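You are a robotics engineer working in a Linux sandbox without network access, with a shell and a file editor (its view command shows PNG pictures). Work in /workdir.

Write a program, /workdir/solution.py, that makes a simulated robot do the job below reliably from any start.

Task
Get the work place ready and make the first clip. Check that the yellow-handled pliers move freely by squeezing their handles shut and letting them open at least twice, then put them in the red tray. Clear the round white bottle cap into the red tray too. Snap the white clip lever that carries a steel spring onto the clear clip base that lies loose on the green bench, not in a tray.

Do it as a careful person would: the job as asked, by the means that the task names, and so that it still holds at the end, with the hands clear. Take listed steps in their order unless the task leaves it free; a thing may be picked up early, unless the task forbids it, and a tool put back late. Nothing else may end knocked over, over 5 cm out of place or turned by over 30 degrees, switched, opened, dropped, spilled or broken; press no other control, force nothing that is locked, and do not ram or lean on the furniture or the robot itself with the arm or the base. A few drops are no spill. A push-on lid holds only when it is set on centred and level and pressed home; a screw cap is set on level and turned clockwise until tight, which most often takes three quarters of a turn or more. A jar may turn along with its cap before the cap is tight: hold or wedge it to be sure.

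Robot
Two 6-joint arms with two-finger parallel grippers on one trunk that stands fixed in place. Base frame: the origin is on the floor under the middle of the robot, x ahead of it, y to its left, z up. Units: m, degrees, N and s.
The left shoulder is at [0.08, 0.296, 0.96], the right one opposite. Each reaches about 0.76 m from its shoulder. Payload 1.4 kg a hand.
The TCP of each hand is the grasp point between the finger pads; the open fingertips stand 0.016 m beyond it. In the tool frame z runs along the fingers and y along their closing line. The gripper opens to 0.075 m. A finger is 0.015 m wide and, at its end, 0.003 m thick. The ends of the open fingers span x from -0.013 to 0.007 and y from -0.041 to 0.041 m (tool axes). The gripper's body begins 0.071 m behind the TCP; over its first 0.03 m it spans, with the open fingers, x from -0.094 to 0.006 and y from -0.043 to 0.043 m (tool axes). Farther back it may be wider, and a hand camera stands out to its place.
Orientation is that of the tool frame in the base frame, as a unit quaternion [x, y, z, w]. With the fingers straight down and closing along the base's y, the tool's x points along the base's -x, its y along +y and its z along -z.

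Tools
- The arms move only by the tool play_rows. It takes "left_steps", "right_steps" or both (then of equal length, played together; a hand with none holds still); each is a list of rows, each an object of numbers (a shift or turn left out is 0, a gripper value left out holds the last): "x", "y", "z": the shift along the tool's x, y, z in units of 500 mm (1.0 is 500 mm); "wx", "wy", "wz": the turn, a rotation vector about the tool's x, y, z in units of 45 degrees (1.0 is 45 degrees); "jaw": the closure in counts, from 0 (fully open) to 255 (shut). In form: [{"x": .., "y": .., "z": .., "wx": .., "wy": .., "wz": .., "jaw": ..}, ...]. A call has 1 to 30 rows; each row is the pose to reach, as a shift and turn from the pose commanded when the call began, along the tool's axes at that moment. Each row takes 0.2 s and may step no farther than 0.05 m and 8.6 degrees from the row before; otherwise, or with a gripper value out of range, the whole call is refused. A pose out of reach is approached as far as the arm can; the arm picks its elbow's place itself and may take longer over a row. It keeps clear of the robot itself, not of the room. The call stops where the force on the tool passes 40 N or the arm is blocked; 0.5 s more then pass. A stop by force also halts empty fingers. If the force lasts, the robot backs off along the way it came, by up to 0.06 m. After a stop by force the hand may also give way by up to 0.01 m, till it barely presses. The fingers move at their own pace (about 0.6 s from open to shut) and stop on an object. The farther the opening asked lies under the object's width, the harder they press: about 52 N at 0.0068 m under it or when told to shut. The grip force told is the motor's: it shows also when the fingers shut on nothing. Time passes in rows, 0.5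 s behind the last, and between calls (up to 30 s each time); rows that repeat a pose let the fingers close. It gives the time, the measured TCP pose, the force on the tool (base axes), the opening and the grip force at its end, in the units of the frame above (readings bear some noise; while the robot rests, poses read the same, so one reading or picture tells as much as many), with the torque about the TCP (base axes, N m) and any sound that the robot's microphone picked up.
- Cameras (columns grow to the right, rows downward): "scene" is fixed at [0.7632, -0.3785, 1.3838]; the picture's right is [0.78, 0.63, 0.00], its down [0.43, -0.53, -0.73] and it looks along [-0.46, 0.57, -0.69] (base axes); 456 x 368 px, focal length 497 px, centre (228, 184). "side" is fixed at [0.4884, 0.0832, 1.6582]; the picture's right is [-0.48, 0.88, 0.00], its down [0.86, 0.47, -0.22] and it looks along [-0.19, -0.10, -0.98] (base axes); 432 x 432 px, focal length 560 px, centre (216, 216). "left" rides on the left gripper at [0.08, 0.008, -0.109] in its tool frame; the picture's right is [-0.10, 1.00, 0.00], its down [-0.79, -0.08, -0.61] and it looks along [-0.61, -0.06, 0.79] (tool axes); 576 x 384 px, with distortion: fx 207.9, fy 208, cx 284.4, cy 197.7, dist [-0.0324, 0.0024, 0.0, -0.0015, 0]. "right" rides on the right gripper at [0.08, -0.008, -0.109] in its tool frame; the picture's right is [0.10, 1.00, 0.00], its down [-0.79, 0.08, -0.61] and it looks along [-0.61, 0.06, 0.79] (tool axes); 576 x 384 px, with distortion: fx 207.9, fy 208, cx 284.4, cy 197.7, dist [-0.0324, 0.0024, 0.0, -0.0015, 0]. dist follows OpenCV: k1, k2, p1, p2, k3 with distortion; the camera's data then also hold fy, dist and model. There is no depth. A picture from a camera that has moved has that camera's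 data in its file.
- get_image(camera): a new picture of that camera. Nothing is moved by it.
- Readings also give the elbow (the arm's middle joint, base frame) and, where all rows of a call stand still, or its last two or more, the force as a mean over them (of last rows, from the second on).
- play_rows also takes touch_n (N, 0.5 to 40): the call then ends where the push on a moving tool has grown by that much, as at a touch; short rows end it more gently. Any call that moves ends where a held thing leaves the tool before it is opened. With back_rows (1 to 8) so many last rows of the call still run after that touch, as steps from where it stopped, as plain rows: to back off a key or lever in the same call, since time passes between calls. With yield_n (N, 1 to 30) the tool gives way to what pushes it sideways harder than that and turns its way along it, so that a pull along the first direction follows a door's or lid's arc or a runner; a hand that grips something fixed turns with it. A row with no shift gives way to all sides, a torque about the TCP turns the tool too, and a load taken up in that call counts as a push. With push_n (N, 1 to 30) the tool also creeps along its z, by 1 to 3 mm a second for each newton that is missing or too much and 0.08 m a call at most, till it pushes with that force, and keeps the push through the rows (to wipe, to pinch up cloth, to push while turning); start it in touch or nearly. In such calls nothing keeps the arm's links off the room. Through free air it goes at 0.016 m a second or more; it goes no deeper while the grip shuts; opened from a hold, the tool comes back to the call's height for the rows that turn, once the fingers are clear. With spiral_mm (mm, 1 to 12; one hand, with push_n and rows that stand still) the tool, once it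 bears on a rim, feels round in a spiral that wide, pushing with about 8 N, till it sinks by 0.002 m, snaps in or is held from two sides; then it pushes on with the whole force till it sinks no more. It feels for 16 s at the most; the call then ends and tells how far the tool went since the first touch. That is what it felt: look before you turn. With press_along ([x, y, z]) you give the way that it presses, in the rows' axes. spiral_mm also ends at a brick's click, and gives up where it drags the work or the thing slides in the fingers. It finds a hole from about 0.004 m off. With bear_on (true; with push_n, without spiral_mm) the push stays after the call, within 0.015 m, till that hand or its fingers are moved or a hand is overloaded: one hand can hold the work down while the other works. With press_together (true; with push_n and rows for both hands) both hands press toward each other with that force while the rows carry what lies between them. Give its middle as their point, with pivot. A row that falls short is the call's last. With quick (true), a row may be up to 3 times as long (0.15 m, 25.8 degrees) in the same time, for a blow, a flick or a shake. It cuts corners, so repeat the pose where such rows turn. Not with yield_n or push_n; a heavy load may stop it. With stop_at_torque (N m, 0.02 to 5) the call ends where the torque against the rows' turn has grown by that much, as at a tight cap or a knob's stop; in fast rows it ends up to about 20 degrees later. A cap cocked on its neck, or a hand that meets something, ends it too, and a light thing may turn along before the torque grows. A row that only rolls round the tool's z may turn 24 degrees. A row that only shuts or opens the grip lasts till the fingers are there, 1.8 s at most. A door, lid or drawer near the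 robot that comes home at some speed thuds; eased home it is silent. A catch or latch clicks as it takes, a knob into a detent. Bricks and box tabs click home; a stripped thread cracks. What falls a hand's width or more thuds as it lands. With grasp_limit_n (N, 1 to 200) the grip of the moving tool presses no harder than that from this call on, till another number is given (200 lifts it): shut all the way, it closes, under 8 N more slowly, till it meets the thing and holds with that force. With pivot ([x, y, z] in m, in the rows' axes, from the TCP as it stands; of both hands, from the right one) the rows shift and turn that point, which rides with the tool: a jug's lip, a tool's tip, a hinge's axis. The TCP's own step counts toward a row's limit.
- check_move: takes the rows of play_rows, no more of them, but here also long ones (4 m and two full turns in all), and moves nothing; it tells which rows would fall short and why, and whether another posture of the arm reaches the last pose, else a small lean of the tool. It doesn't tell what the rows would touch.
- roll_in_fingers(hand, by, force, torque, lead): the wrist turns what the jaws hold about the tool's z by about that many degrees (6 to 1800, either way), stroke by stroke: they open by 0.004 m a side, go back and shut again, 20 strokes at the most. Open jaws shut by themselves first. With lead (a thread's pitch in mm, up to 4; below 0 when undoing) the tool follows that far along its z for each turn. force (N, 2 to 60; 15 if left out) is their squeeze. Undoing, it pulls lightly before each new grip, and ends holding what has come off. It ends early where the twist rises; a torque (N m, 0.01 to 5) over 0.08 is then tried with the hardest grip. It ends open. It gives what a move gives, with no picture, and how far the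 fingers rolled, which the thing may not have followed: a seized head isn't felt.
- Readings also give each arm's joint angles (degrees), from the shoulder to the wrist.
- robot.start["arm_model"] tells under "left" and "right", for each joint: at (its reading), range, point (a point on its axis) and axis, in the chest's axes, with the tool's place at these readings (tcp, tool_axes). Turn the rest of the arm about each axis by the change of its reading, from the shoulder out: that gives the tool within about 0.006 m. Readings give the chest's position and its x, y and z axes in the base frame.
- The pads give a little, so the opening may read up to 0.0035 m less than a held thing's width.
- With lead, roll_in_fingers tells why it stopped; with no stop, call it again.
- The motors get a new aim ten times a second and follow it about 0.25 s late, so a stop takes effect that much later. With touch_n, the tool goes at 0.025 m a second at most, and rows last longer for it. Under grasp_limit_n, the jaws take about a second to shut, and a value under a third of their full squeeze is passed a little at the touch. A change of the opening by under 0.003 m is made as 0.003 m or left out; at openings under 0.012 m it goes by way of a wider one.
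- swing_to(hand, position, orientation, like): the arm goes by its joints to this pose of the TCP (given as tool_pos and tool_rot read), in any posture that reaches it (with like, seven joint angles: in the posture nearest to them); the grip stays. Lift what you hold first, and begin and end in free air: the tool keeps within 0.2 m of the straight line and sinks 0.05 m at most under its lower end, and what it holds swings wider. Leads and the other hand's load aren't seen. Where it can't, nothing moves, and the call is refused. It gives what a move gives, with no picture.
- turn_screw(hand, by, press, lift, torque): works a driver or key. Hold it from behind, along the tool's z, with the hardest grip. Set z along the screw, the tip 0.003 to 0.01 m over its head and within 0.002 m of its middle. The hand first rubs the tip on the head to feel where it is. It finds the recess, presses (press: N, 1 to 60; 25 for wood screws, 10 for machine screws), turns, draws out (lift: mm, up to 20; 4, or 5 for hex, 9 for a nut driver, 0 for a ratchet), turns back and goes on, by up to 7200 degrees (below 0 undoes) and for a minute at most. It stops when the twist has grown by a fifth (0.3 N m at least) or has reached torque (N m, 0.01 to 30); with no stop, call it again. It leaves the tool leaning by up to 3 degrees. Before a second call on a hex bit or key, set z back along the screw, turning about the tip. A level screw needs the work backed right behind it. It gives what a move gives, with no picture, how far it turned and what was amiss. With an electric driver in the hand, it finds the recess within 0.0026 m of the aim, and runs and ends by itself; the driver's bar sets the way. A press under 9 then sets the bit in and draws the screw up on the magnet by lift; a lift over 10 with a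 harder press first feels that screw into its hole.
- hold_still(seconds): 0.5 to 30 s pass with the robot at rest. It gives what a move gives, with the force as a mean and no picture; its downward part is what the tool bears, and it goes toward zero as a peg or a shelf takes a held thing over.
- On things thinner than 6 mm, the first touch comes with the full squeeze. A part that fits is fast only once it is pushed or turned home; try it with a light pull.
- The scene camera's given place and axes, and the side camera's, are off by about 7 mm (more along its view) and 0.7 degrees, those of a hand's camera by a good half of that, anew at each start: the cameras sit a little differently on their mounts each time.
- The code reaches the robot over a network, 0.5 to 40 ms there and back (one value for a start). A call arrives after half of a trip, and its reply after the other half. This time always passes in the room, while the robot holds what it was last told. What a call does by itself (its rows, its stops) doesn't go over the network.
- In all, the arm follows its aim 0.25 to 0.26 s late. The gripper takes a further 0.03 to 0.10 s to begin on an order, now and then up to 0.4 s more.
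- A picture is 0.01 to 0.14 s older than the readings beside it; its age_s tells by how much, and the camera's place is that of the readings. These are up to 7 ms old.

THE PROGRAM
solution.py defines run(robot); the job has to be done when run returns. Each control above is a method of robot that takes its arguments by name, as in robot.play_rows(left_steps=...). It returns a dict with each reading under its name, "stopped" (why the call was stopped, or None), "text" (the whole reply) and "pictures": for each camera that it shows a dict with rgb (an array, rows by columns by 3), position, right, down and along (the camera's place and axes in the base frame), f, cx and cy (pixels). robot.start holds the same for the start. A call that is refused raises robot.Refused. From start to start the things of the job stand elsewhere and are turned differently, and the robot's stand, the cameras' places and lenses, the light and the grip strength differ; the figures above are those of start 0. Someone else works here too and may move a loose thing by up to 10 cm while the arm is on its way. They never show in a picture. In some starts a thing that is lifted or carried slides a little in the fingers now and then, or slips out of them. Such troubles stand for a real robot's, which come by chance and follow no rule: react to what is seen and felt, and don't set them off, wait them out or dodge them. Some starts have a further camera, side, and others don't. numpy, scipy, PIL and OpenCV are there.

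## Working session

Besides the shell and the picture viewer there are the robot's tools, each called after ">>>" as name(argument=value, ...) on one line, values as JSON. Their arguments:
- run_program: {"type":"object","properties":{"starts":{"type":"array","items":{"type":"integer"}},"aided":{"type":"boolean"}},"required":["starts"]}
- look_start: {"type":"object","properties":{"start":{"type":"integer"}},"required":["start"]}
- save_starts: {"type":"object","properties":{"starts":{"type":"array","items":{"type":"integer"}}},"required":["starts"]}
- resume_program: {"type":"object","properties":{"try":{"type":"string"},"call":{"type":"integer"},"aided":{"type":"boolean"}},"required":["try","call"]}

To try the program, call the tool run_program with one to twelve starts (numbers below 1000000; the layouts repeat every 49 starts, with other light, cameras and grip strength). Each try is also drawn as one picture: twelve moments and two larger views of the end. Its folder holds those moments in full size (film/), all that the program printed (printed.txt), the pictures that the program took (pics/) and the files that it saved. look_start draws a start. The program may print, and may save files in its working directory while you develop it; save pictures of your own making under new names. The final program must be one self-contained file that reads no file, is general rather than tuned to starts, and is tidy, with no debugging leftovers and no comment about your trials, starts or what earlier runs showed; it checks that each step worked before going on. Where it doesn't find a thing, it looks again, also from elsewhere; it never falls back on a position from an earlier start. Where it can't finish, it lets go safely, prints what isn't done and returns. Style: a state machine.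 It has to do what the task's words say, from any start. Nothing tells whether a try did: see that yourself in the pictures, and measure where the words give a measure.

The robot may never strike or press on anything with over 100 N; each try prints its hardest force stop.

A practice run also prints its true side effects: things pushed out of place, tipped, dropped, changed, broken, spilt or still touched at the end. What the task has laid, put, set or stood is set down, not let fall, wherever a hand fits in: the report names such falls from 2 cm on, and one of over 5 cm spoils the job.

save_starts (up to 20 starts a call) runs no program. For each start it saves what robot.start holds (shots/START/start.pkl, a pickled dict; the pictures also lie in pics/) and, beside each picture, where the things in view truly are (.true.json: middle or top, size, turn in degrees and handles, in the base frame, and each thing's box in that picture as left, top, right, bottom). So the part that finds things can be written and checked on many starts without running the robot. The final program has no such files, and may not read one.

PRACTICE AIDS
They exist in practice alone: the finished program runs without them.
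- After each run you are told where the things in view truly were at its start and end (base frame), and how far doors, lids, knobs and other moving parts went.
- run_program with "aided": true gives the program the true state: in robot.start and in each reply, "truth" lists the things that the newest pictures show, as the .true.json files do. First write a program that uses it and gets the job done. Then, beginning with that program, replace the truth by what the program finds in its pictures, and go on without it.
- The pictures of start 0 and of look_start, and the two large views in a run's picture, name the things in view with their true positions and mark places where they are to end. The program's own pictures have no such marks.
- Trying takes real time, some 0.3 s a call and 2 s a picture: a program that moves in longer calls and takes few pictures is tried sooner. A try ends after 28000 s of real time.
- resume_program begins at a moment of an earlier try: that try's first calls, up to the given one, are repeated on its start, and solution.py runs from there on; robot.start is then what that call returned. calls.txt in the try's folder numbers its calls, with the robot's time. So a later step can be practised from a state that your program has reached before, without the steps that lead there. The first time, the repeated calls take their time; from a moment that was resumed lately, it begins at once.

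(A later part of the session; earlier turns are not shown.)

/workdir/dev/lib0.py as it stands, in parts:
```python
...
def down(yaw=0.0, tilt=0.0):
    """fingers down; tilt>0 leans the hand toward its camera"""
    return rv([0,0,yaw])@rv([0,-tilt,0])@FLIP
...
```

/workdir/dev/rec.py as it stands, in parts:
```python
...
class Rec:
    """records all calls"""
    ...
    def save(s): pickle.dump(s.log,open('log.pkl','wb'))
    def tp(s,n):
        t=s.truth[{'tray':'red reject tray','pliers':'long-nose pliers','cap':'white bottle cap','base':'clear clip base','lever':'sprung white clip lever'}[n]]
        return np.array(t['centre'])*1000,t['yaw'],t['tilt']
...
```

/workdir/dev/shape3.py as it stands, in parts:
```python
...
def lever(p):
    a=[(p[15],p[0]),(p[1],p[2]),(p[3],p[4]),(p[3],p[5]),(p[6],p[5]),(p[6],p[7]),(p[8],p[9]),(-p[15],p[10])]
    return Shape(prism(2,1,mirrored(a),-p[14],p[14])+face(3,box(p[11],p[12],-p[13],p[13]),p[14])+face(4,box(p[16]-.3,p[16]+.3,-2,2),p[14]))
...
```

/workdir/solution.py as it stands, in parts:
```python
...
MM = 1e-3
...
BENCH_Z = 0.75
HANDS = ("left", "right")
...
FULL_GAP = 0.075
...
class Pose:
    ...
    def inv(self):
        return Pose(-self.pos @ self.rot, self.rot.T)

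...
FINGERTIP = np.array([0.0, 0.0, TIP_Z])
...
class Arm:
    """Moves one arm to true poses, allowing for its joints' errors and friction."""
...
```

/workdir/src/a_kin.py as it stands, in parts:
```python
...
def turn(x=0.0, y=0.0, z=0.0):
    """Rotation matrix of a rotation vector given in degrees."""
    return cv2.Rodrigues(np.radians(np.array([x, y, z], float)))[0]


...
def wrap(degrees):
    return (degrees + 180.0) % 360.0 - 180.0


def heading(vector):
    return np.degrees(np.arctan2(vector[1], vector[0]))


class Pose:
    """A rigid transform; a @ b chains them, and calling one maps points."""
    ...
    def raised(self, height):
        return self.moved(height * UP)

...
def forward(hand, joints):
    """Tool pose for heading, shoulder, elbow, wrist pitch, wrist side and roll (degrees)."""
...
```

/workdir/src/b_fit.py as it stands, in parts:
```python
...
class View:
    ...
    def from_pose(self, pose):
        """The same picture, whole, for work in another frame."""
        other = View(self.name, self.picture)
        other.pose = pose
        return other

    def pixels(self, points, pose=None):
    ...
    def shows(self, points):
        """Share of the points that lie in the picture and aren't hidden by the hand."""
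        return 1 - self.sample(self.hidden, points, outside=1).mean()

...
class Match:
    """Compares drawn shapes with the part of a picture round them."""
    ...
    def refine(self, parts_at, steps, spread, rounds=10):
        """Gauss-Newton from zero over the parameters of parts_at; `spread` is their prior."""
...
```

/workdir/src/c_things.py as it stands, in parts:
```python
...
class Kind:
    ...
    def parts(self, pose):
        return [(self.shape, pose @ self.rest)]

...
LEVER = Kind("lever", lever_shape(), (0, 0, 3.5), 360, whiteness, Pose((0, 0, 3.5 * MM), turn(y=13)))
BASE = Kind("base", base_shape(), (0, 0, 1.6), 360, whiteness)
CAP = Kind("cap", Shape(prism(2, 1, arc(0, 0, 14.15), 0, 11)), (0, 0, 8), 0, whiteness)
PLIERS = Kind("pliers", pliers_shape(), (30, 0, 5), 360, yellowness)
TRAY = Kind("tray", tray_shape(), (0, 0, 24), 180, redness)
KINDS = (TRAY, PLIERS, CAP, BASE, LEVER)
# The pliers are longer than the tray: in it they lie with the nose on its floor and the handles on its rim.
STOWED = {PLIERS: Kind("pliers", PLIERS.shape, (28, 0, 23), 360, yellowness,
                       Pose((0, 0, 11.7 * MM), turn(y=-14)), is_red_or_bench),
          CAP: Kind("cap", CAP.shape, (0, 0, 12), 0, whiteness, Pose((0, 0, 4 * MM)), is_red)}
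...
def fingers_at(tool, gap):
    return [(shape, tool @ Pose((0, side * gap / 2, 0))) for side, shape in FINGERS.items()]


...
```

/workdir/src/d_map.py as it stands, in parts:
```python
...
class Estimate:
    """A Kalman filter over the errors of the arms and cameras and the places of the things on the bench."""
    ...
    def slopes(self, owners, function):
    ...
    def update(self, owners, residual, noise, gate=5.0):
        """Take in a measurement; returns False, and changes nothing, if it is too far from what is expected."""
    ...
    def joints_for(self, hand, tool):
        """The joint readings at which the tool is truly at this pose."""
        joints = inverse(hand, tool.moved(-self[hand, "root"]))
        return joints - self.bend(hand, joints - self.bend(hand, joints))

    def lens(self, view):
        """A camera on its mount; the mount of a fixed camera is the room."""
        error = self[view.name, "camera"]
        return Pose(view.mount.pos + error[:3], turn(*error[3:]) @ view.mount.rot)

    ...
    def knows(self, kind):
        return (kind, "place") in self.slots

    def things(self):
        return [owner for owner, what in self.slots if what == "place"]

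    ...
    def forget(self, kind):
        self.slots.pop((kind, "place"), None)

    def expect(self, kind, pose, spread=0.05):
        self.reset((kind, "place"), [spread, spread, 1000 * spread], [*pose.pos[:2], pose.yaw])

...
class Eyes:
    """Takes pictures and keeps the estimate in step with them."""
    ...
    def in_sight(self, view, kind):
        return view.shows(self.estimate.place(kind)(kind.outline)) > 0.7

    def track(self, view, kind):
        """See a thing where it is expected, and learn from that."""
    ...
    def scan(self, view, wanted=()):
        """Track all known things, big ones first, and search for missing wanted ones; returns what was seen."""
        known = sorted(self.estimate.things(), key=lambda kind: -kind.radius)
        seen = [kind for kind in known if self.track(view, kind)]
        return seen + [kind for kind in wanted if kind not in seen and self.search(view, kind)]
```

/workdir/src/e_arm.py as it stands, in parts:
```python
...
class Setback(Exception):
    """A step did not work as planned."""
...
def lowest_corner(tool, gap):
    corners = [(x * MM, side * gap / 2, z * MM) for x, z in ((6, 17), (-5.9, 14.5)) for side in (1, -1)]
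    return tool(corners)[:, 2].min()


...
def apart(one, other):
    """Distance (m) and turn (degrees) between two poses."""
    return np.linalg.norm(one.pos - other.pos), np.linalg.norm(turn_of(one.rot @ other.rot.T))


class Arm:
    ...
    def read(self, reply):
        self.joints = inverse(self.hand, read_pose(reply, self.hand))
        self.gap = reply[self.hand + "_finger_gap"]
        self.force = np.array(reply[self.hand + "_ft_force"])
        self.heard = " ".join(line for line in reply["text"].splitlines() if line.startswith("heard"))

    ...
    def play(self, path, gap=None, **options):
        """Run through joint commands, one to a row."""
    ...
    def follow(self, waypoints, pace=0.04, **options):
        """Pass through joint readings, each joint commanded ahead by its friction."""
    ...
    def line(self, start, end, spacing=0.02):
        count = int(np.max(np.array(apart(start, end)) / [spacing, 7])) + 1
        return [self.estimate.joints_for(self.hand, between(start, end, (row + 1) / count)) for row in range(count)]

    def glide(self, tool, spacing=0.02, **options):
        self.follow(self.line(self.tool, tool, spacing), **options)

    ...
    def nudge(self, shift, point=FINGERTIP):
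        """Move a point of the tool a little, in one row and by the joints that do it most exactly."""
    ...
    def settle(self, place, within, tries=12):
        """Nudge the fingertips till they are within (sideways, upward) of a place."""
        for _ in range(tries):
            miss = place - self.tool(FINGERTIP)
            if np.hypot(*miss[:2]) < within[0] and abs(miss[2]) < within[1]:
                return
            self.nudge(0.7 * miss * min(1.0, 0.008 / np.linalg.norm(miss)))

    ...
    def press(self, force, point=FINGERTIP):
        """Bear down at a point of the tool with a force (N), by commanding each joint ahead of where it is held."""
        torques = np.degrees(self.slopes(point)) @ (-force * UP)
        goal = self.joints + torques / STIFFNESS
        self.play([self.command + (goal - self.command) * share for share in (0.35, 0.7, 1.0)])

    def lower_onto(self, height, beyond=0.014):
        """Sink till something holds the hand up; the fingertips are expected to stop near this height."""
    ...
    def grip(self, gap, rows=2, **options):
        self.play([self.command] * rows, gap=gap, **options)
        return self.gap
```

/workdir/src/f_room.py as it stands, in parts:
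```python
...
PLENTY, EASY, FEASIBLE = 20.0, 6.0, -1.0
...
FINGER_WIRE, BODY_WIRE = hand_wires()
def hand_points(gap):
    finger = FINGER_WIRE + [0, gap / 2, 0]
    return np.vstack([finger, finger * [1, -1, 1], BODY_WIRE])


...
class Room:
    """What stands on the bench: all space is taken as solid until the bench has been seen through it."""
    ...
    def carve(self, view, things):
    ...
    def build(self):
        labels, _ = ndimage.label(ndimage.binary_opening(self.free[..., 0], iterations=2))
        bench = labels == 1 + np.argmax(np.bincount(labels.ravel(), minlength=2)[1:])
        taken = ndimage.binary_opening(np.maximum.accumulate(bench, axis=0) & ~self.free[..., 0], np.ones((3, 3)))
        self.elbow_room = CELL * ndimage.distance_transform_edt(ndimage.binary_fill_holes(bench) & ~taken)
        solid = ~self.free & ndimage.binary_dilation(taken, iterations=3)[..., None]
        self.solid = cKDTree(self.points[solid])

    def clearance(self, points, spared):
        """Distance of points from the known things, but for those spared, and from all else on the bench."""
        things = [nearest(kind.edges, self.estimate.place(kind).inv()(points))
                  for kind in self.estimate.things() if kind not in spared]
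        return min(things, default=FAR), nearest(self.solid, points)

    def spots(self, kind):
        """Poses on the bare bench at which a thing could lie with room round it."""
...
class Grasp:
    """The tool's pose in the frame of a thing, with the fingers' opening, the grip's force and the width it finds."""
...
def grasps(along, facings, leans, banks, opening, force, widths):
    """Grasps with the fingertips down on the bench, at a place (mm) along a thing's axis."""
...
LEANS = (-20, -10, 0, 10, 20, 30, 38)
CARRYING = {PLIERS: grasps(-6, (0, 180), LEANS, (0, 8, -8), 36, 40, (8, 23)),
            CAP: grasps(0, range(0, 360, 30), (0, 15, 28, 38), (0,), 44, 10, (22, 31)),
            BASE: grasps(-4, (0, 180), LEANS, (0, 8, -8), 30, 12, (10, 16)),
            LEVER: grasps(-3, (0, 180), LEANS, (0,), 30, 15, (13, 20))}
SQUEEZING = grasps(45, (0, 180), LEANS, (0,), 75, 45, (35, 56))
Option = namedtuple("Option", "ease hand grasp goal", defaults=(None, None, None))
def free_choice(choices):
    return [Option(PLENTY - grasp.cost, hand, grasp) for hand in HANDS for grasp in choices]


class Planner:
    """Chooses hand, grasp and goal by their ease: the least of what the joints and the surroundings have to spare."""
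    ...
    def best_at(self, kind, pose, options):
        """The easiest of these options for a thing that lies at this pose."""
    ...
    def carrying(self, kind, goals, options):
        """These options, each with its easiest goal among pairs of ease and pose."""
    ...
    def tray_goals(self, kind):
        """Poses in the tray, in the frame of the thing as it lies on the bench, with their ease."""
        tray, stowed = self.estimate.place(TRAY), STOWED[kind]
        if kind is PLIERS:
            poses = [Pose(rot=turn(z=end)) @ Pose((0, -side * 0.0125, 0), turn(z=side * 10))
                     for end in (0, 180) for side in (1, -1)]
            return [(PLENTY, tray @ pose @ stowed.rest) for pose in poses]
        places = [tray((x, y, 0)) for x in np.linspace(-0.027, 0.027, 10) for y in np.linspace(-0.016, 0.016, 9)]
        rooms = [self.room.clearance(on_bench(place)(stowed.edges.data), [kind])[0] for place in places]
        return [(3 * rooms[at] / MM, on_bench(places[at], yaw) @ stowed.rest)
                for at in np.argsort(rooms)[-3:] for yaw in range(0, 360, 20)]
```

```bash
cd /workdir; python3 - <<'EOF'
s=open('src/c_things.py').read()
s=s.replace('''(28, 0, 23), 360, yellowness,
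                       Pose((0, 0, 11.7 * MM), turn(y=-14)), is_red_or_bench),''','''(27.6, 0, 25.4), 360, yellowness,
                       Pose((0, 0, 12.6 * MM), turn(y=-15.5)), is_red_or_bench),''')
open('src/c_things.py','w').write(s)
s=open('src/f_room.py').read()
s=s.replace("grasps(-6, (0, 180), LEANS, (0, 8, -8), 36, 40, (8, 23))","grasps(-2, (0, 180), LEANS, (0, 8, -8), 28, 40, (8, 26))")
s=s.replace("(0,), 44, 10, (22, 31))","(0,), 38, 10, (22, 31))").replace("(0, 8, -8), 30, 12, (10, 16))","(0, 8, -8), 26, 12, (10, 16))").replace("(0,), 30, 15, (13, 20))","(0,), 28, 15, (13, 20))")
s=s.replace("Pose((0, -side * 0.0125, 0), turn(z=side * 10))","Pose((0, -side * 0.009, 0), turn(z=side * 8))")
open('src/f_room.py','w').write(s)
EOF
cat > src/g_clip.py <<'EOF'

# ---------------------------------------------------------------- setting the lever on the base

SEATED = Pose((-2.8 * MM, 0, 4.0 * MM))
NOTCHES = np.array([-1.3 * MM, 0, 0])
ON_POSTS, HOVER = 3.9 * MM, 1.4 * MM
AIM = np.array([-0.5, 0.0]) * MM

LEVER_GRASP = Grasp(grasps(-9.5, [0], [18], [0], 28, 0, 0)[0].tool, 28, 35, (13, 19))
GRIP_RISE = 1.3 * MM
SEAT_GRASP = Grasp(SEATED @ LEVER.rest.inv() @ LEVER_GRASP.tool.raised(GRIP_RISE), 28, least_elbow=56)


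class Seating:
    """Brings the held lever's two notches down over the base's two posts and presses it home.

    The notches leave half a millimetre of play and the loose base is dragged along by any touch, so the lever is lined
    up by sight just over the posts and dipped; where it lands on them, it is lifted and lined up anew."""

    def __init__(self, arm, eyes):
        self.arm, self.eyes, self.estimate = arm, eyes, eyes.estimate
        self.dips = 0

    @property
    def notches(self):
        return self.arm.held(NOTCHES)

    def offset(self):
        """Where the lever's notches are from their seat, in the base's axes."""
        return (self.estimate.place(BASE) @ SEATED).inv()(self.arm.tool(self.notches)) - NOTCHES

    def over(self, behind, height):
        return (self.estimate.place(BASE) @ Pose((-behind, 0, height)) @ SEATED) @ self.arm.held.inv()

    def see_lever(self, view):
        """Measure how the lever sits in the fingers."""
        own, fingers, guess = view.from_pose(self.estimate.lens(view)), fingers_at(Pose(), view.gap), self.arm.held
        match = Match(own, fingers + [(LEVER.shape, guess)], margin=8, window=own.pixels(guess(LEVER.shape.points)))

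        def pose_at(x):
            match.blur = 0.3 + 0.25 * np.exp(x[4])
            return Pose(guess.pos + x[:3] * MM, guess.rot @ turn(z=x[3]))

        self.arm.held = pose_at(match.refine(lambda x: fingers + [(LEVER.shape, pose_at(x))], [0.2, 0.2, 0.3, 1, 0.3],
                                             [3, 1, 0.15, 6, 1], rounds=14))
        if match.quality < 0.6:
            raise Setback("the lever does not sit in the fingers as it should")

    def see_base_end(self):
        """Place the base by its round end, which shows beyond the lever."""
        view, place = self.eyes.view(self.arm.hand), self.estimate.place(BASE)
        match = Match(view, BASE.parts(place), margin=10)

        def pose_at(x):
            match.blur = 0.3 + 0.25 * np.exp(x[2])
            return place @ Pose((x[0] * MM, x[1] * MM, 0))

        pose = pose_at(match.refine(lambda x: BASE.parts(pose_at(x)), [0.2, 0.2, 0.3], [5, 5, 1], rounds=14))
        self.quality = match.quality
        self.estimate.expect(BASE, pose, 0.003)

    def stand_behind(self):
        """From behind the base both parts show whole, which gives the turn between them."""
        arm = self.arm
        arm.glide(arm.tool.raised(max(0.0, 0.011 - self.offset()[2])), spacing=0.004)
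        for _ in range(3):
            arm.glide(self.over(0.024, 0.011))
            view = self.eyes.view(arm.hand)
            self.see_lever(view)
            self.estimate.expect(BASE, self.estimate.place(BASE), 0.008)
            if not self.eyes.track(view, BASE):
                raise Setback("the base is not where it was")
            distance, angle = apart(arm.tool, self.over(0.024, 0.011))
            if distance < 0.006 and angle < 2:
                break
        arm.glide(self.over(0, 0.009), spacing=0.005)

    def line_up(self, aim, height, within):
        """Hover so that a dip would bring the notches to the aim at the height of the posts' tops."""
        slope = self.arm.slopes(self.notches)[SHOULDER] @ self.estimate.place(BASE).rot
        for _ in range(12):
            self.see_base_end()
            offset = self.offset()
            miss = aim - (offset + slope / slope[2] * (ON_POSTS - offset[2]))[:2]
            rise = ON_POSTS + height - offset[2]
            self.miss = miss
            if np.hypot(*miss) < within and abs(rise) < 0.7 * height:
                return
            shift = np.r_[miss, 0] + slope / slope[2] * rise * (abs(rise) > 0.4 * height)
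            self.arm.nudge(0.7 * self.estimate.place(BASE).rot @ shift, self.notches)

    def feel_posts(self):
        """Rest the lever's plate on the posts, to learn their height exactly."""
        arm = self.arm
        self.line_up(np.array([-3.5 * MM, 0]), 0.003, 0.001)
        for _ in range(8):
            before = self.offset()[2]
            arm.dip(0.004)
            if before - self.offset()[2] < 0.0006 and before < ON_POSTS + 0.003:
                self.estimate.update([arm.hand], lambda: self.offset()[2:] - ON_POSTS, [0.0001], gate=np.inf)
                return self.lift()
        raise Setback("the base's posts were not felt")

    def lift(self):
        for _ in range(5):
            rise = ON_POSTS + HOVER - self.offset()[2]
            if rise < 0.3 * HOVER:
                return
            self.arm.dip(-rise)

    def dips_in(self):
        """One try to get the posts into the notches; each aims a little farther round the expected place."""
        reach = 0.16 * MM * np.sqrt(self.dips)
        aim = AIM + reach * turn(z=137.5 * self.dips)[:2, 0] * [1, 0.7]
        self.dips += 1
        self.line_up(aim, HOVER, 0.25 * MM)
        for _ in range(2):
            self.arm.dip(0.004)
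        if self.offset()[2] < ON_POSTS - 1.3 * MM:
            return True
        self.lift()
        return False

    def snaps_home(self):
        for force in (5, 9, 13, 16, 19, 22):
            self.arm.press(force, self.notches)
            if "snap" in self.arm.heard:
                self.arm.press(2, self.notches)
                return True
        self.arm.press(2, self.notches)
        self.lift()
        return False

    def run(self):
        self.stand_behind()
        self.feel_posts()
        for _ in range(8):
            if any(self.dips_in() for _ in range(3)):
                if self.snaps_home():
                    return
                break
            self.stand_behind()
        raise Setback("the lever did not snap onto the base")
EOF
cat > src/h_job.py <<'EOF'

# ---------------------------------------------------------------- the job

PARKED = np.array([0, -10, 80, 75, 0, 0.0])
LOOKOUTS = np.array([[-32, 33, 80, 57, 0, -25.0], [-20, 33, 85, 60, 0, 70.0]])
MIRROR = {"left": np.ones(6), "right": np.array([-1, 1, 1, 1, -1, -1.0])}
LOOK_HEIGHT = 0.09


class Worker:
    """The skills: looking round, taking things and setting them down. One arm works while the other is parked."""

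    def __init__(self, robot):
        self.estimate = Estimate()
        self.arms = {hand: Arm(hand, robot, self.estimate) for hand in HANDS}
        self.eyes = Eyes(robot, self.estimate, self.arms)
        self.room = Room(self.estimate)
        self.planner = Planner(self.estimate, self.room)

    def look(self, camera, wanted=(), picture=None):
        view = self.eyes.view(camera, picture)
        seen = self.eyes.scan(view, wanted)
        self.room.carve(view, seen)
        return seen

    def rise(self, arm, height=0.14):
        arm.glide(arm.tool.raised(max(0.0, BENCH_Z + height - arm.tool(FINGERTIP)[2])))

    def park(self, arm):
        if np.abs(arm.joints - PARKED).max() > 3:
            self.rise(arm)
            arm.follow([PARKED])

    def use(self, hand):
        for other in HANDS:
            if other != hand:
                self.park(self.arms[other])
        return self.arms[hand]

    def look_round(self, hand, wanted):
        """Look from high up, from two places; yields what each look shows."""
        arm = self.use(hand)
        self.rise(arm)
        for joints in LOOKOUTS:
            arm.follow([joints * MIRROR[hand]], gap=FULL_GAP)
            yield self.look(hand, wanted())

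    def find(self, *kinds):
        """Look for one thing in any of its forms, with one camera after the other; returns the form seen."""
        for kind in kinds:
            self.estimate.forget(kind)
        for hand in HANDS:
            for seen in self.look_round(hand, lambda: kinds):
                for kind in kinds:
                    if kind in seen:
                        return kind
        self.park(self.arms["right"])
        for camera in self.eyes.fixed:
            for kind in set(kinds) & set(self.look(camera, kinds)):
                return kind
        raise Setback(f"the {kinds[0].name} is not to be seen")

    def expect_to_see(self, arm, kind, view=None):
        """A thing that ought to show to the hand's camera has to be where it was."""
        view = view or self.eyes.view(arm.hand)
        if self.eyes.in_sight(view, kind) and not self.eyes.track(view, kind):
            self.estimate.forget(kind)
            raise Setback(f"the {kind.name} is not where it was")

    def travel(self, arm, goal, **options):
        """Go to a tool pose, no higher than it takes to stay clear of everything."""
        first, last = arm.joints, self.estimate.joints_for(arm.hand, goal)
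        count = int(np.abs(last - first).max() / 6) + 2
        shares = np.linspace(0, 1, count)
        poses = [self.estimate.tool(arm.hand, first + share * (last - first)) for share in shares]
        ends = np.interp(shares, (0, 1), (arm.tool(FINGERTIP)[2], goal(FINGERTIP)[2]))
        points = hand_points(options.get("gap", arm.gap))
        if arm.load:
            points = np.vstack([points, arm.held(arm.load.shape.points)])
        for height in BENCH_Z + np.arange(0.02, 0.17, 0.01):
            route = [pose.raised(max(height, end) - pose(FINGERTIP)[2]) for pose, end in zip(poses, ends)]
            if all(min(self.room.clearance(pose(points), [])) > 0.015 for pose in route):
                break
        level = [self.estimate.joints_for(arm.hand, pose) for pose in route[1:]]
        arm.follow(arm.line(arm.tool, route[0]) + level + arm.line(route[-1], goal), pace=0.025, **options)

    def reach(self, kind, option, rise=0.5 * MM):
        """Bring the open fingers down round a thing, looking at it on the way, and leave them just off the bench."""
        arm, grasp, planned = self.use(option.hand), option.grasp, self.estimate.place(kind)

        def tool(height):
            place = self.estimate.place(kind)
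            return (place if kind.period else Pose(place.pos, planned.rot)).raised(height) @ grasp.tool

        self.travel(arm, tool(LOOK_HEIGHT), gap=FULL_GAP)
        if kind not in self.look(arm.hand):
            self.estimate.forget(kind)
            raise Setback(f"the {kind.name} is not where it was")
        for height in (0.04, 0.016):
            arm.glide(tool(height), gap=grasp.opening)
            self.expect_to_see(arm, kind)
        arm.settle(tool(0.014)(FINGERTIP), (0.001, 0.002))
        floor = tool(0)(FINGERTIP)[2]
        if not arm.lower_onto(floor) or arm.tool(FINGERTIP)[2] > floor + 0.005:
            raise Setback(f"the fingers did not get down beside the {kind.name}")
        self.estimate.update([arm.hand], lambda: arm.tool(FINGERTIP)[2:] - floor + 0.0009, [0.0004])
        arm.dip(-rise - 0.001)
        self.expect_to_see(arm, kind)
        arm.settle(tool(rise)(FINGERTIP), (0.0008, 0.0005))
        self.expect_to_see(arm, kind)
        arm.settle(tool(rise)(FINGERTIP), (0.0008, 0.0005))
        return arm

    def take(self, kind, option, **approach):
        arm, grasp = self.reach(kind, option, **approach), option.grasp
        held = arm.tool.inv() @ self.estimate.place(kind)
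        arm.grip(0, rows=5, grasp_limit_n=4)
        arm.grip(0, grasp_limit_n=grasp.force)
        self.estimate.forget(kind)
        if not grasp.widths[0] < arm.gap < grasp.widths[1]:
            raise Setback(f"the fingers missed the {kind.name}")
        arm.load, arm.held = kind, Pose(held.pos * [1, 0, 1], grasp.tool.inv().rot) @ kind.rest
        arm.glide(arm.tool.raised(0.018), spacing=0.005)
        return arm

    def release(self, arm, opening):
        arm.play([arm.joints])
        arm.load = None
        arm.grip(opening, rows=3)
        arm.glide(arm.tool.raised(0.045), spacing=0.008)

    def set_down(self, arm, goal, opening, form, landmark=None):
        """Lower the held thing till it is borne, and let go. `goal` is its pose, from the landmark if there is one."""
        def pose():
            return self.estimate.place(landmark) @ goal if landmark else goal

        def tool(height):
            return pose().raised(height) @ arm.load.rest @ arm.held.inv()

        self.travel(arm, tool(0.045))
        if landmark:
            self.look_before_setting_down(arm, landmark)
        arm.glide(tool(0.028 if landmark else 0.008))
        arm.settle(tool(0.028 if landmark else 0.008)(FINGERTIP), (0.001, 0.002))
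        arm.glide(tool(0.006), spacing=0.005)
        arm.settle(tool(0.005)(FINGERTIP), (0.0015, 0.002))
        if not arm.lower_onto(tool(0)(FINGERTIP)[2]):
            raise Setback(f"nothing bore the {form.name}")
        self.estimate.expect(form, pose(), 0.008)
        self.release(arm, opening)

    def look_before_setting_down(self, arm, landmark):
        seen = self.look(arm.hand)
        if landmark not in seen and not set(seen) & set(STOWED.values()):
            raise Setback(f"the {landmark.name} is not where it was")

    def confirm(self, arm, form):
        """Look at a thing that has just been let go."""
        self.rise(arm, LOOK_HEIGHT + 0.02)
        arm.grip(FULL_GAP)
        if form not in self.look(arm.hand):
            self.estimate.forget(form)
            raise Setback(f"the {form.name} does not lie as it was set down")

    def choose(self, kind, options):
        """The easiest option; where none is easy, the thing is first carried to a better spot."""
        best = self.planner.best_at(kind, self.estimate.place(kind), options)
        if best.ease < EASY:
            relay = self.planner.relay(kind, options)
            if relay.ease > best.ease + 2:
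                arm = self.take(kind, relay)
                self.set_down(arm, relay.goal, relay.grasp.opening, kind)
                self.confirm(arm, kind)
                best = self.planner.best_at(kind, self.estimate.place(kind), options)
        if not best.hand:
            raise Setback(f"the {kind.name} cannot be reached")
        return best

    def free_hands(self):
        """Set down on the bench what a hand still holds, open it and lift it clear."""
        for arm in self.arms.values():
            if arm.load:
                kind, grasp = arm.load, Grasp(arm.load.rest @ arm.held.inv(), arm.gap / MM + 10)
                below = arm.tool(arm.held.pos)
                goals = [(PLENTY - 50 * np.hypot(*(spot.pos - below)[:2]), spot) for _, spot in self.room.spots(kind)]
                for option in self.planner.carrying(kind, goals, [Option(PLENTY, arm.hand, grasp)]):
                    self.set_down(arm, option.goal, grasp.opening, kind)
            if arm.tool(FINGERTIP)[2] < BENCH_Z + 0.04 and not arm.load:
                self.release(arm, max(arm.gap, 0.03))


class Job(Worker):
    """The state machine. A state that meets a setback is entered again, with free hands and after a new look."""

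    STATES = {"survey": "finding the things", "check_pliers": "checking the pliers",
              "stow_pliers": "putting the pliers in the tray", "stow_cap": "putting the cap in the tray",
              "make_clip": "snapping the lever onto the base"}
    TRIES = 6

    def __init__(self, robot):
        super().__init__(robot)
        self.robot = robot

    def run(self):
        states, setbacks, undone = list(self.STATES), Counter(), []
        while states:
            state = states[0]
            try:
                self.free_hands()
                getattr(self, state)()
                states.pop(0)
            except (Setback, self.robot.Refused) as setback:
                print(f"Setback in {self.STATES[state]}: {setback}")
                setbacks[state] += 1
                if setbacks[state] == self.TRIES:
                    undone.append(self.STATES[states.pop(0)])
        self.withdraw()
        print("Not done: " + "; ".join(undone) if undone else "The job is done.")

    def withdraw(self):
        for step in (self.free_hands, self.free_hands, *(lambda a=arm: self.park(a) for arm in self.arms.values())):
            try:
                step()
            except (Setback, self.robot.Refused) as setback:
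                print(f"Setback in withdrawing: {setback}")

    def need(self, *kinds):
        for kind in kinds:
            if not self.estimate.knows(kind):
                self.find(kind)

    def survey(self):
        def missing():
            return [kind for kind in KINDS if not self.estimate.knows(kind)]

        for camera in self.eyes.fixed[::-1]:
            self.look(camera, missing())
        for hand in HANDS:
            list(self.look_round(hand, missing))
        self.room.build()

    def check_pliers(self):
        self.need(PLIERS)
        option = self.choose(PLIERS, free_choice(SQUEEZING))
        arm, (least, most) = self.reach(PLIERS, option, rise=1 * MM), option.grasp.widths
        for _ in range(3):
            shut = arm.grip(0, rows=7, grasp_limit_n=option.grasp.force)
            arm.grip(FULL_GAP, rows=4)
            if not least < shut < most:
                raise Setback("the pliers' handles did not shut")
        self.release(arm, FULL_GAP)
        self.estimate.expect(PLIERS, self.estimate.place(PLIERS), 0.008)
        self.confirm(arm, PLIERS)

    def stow(self, kind):
        stowed = STOWED[kind]
        if not self.estimate.knows(kind) and self.find(kind, stowed) is stowed:
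            return
        self.need(TRAY)
        options = self.planner.carrying(kind, self.planner.tray_goals(kind), free_choice(CARRYING[kind]))
        option = self.choose(kind, options)
        goal = self.estimate.place(TRAY).inv() @ option.goal
        arm = self.take(kind, option)
        self.set_down(arm, goal, option.grasp.opening, stowed, landmark=TRAY)
        self.confirm(arm, stowed)

    def stow_pliers(self):
        self.stow(PLIERS)

    def stow_cap(self):
        self.stow(CAP)

    def make_clip(self):
        self.need(LEVER, BASE)
        option = self.choose(LEVER, free_choice([LEVER_GRASP]))
        self.choose(BASE, [Option(PLENTY, option.hand, SEAT_GRASP)])
        arm = self.take(LEVER, option, rise=GRIP_RISE)
        seating = Seating(arm, self.eyes)
        self.travel(arm, seating.over(0.024, 0.02))
        seating.run()
        self.release(arm, option.grasp.opening)


def run(robot):
    Job(robot).run()
EOF
cat > dev/dbg.py <<'EOF'

import time as _time
def _wrap(cls,name,after):
    old=getattr(cls,name)
    def new(self,*a,**k):
        t=_time.process_time(); r=old(self,*a,**k); after(self,r,_time.process_time()-t,*a,**k); return r
    setattr(cls,name,new)
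RB=[None]
def P(*a): print('[%d]'%(len(RB[0].log)-1),*a)
def _tp(n):
    try: return RB[0].tp(n)
    except KeyError: return np.zeros(3),0,0
def _opt(o):
    if not o.hand: return 'none'
    r=o.grasp.tool.rot; return '%s ease %.1f face %.0f lean %.0f bank %.0f'%(o.hand,o.ease,heading(r[:,0]),np.degrees(np.arcsin(-r[2,0])),np.degrees(np.arcsin(r[2,1])))+(' goal %s %.0f'%((o.goal.pos[:2]*1000).round(),o.goal.yaw) if o.goal else '')
def _err(E,k):
    p,y,t=_tp(k.name); e=E.place(k); c=e({'pliers':[.0165,0,0]}.get(k.name,[0,0,0]))*1000
    return '%s %s %.0f'%(k.name,(c-p)[:2].round(),wrap(e.yaw-y) if k.period==360 else 0)
_wrap(Job,'survey',lambda s,r,t:P('survey %.0fs'%t,[_err(s.estimate,k) for k in s.estimate.things()]))
_wrap(Planner,'relay',lambda s,r,t,k,o:P('relay %.1fs'%t,k.name,_opt(r)))
_wrap(Worker,'choose',lambda s,r,t,k,o:P('choose',k.name,_opt(r)))
_wrap(Worker,'find',lambda s,r,t,*k:P('found',_err(s.estimate,r),r in KINDS))
_wrap(Worker,'reach',lambda s,r,t,k,o,rise=.0005:P('reached',k.name,'miss',((s.estimate.place(k)@o.grasp.tool).raised(rise).pos-r.tool.pos)*-1000 if k.period else '','q',r.joints.round()))
_wrap(Worker,'take',lambda s,r,t,k,o,**kw:P('took',k.name,'gap %.1f'%(r.gap*1000),'held',r.held.pos*1000))
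_wrap(Worker,'confirm',lambda s,r,t,a,k:P('confirmed',_err(s.estimate,k),'true z,tilt',_tp(k.name)[0][2],_tp(k.name)[2]))
def _tr():
    (a,ya,ta),(b,yb,tb)=_tp('lever'),_tp('base'); return 'T %s %d %d|%d'%(((a-b)@turn(z=yb)+[2.8,0,-1]).round(),wrap(ya-yb),ta,tb)
_wrap(Seating,'stand_behind',lambda s,r,t:P('behind gap %.1f'%(s.arm.gap*1000),'held',s.arm.held.pos*1000,'q',s.arm.joints.round(),_tr()))
_wrap(Seating,'line_up',lambda s,r,t,aim,h,w:P('  lined aim',aim*1000,'land',(aim-s.miss)*1000,'z %.1f q %.2f'%(s.offset()[2]*1000,s.quality)))
_lift=Seating.lift
def _l(s):
    s.see_base_end(); P('  down',s.offset()*1000,'Fz',s.arm.force[2],_tr()); _lift(s)
Seating.lift=_l
_wrap(Seating,'dips_in',lambda s,r,t:r and P('  IN after',s.dips,s.offset()*1000))
_press=Arm.press
def _p(a,f,pt=FINGERTIP):
    _press(a,f,pt); P('    press',f,'z %.1f'%((a.tool(pt)[2]-.754)*1000),'Fz',a.force[2],'gap %.1f'%(a.gap*1000),a.heard)
Arm.press=_p
def run(robot):
    RB[0]=rb=Rec(robot)
    try:
        if globals().get('ONLY'): Job.STATES={k:v for k,v in Job.STATES.items() if k in ONLY}
        Job(rb).run()
    finally: rb.save()
EOF
cat > dev/plan1.py <<'EOF'
exec(open('dev/load.py').read())
TP=pickle.load(open('dev/tp.pkl','rb')); print(type(TP),list(TP)[:2] if isinstance(TP,dict) else TP[0])
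print(len(FINGER_WIRE),len(BODY_WIRE),[ (k.name,len(k.edges.data)) for k in KINDS])
print(LEVER_GRASP.tool(FINGERTIP)*1000, (LEVER_GRASP.tool.raised(GRIP_RISE).inv()@LEVER.rest).pos*1000, lowest_corner(SEAT_GRASP.tool,.015)*1000, forward('left',PARKED)(FINGERTIP))
EOF
python3 dev/plan1.py; cat dev/mk.sh
```

```text
<class 'list'> {'tray': (array([ 0.5 , -0.07,  0.75]), np.float64(-147.0)), 'pliers': (array([0.4 , 0.11, 0.75]), np.float64(115.0)), 'cap': (array([0.56, 0.05, 0.75]), np.float64(147.0)), 'base': (array([0.52, 0.1 , 0.75]), np.float64(178.0)), 'lever': (array([0.49, 0.16, 0.75]), np.float64(-135.0))}
118 108 [('tray', 752), ('pliers', 909), ('cap', 179), ('base', 126), ('lever', 76)]
[-9.5   0.    2.81] [ 9.22  0.   13.64] 0.9334841389981376 [0.35 0.3  1.12]
cd /workdir; cat src/[a-z]_*.py dev/rec.py "$@" > solution.py
```

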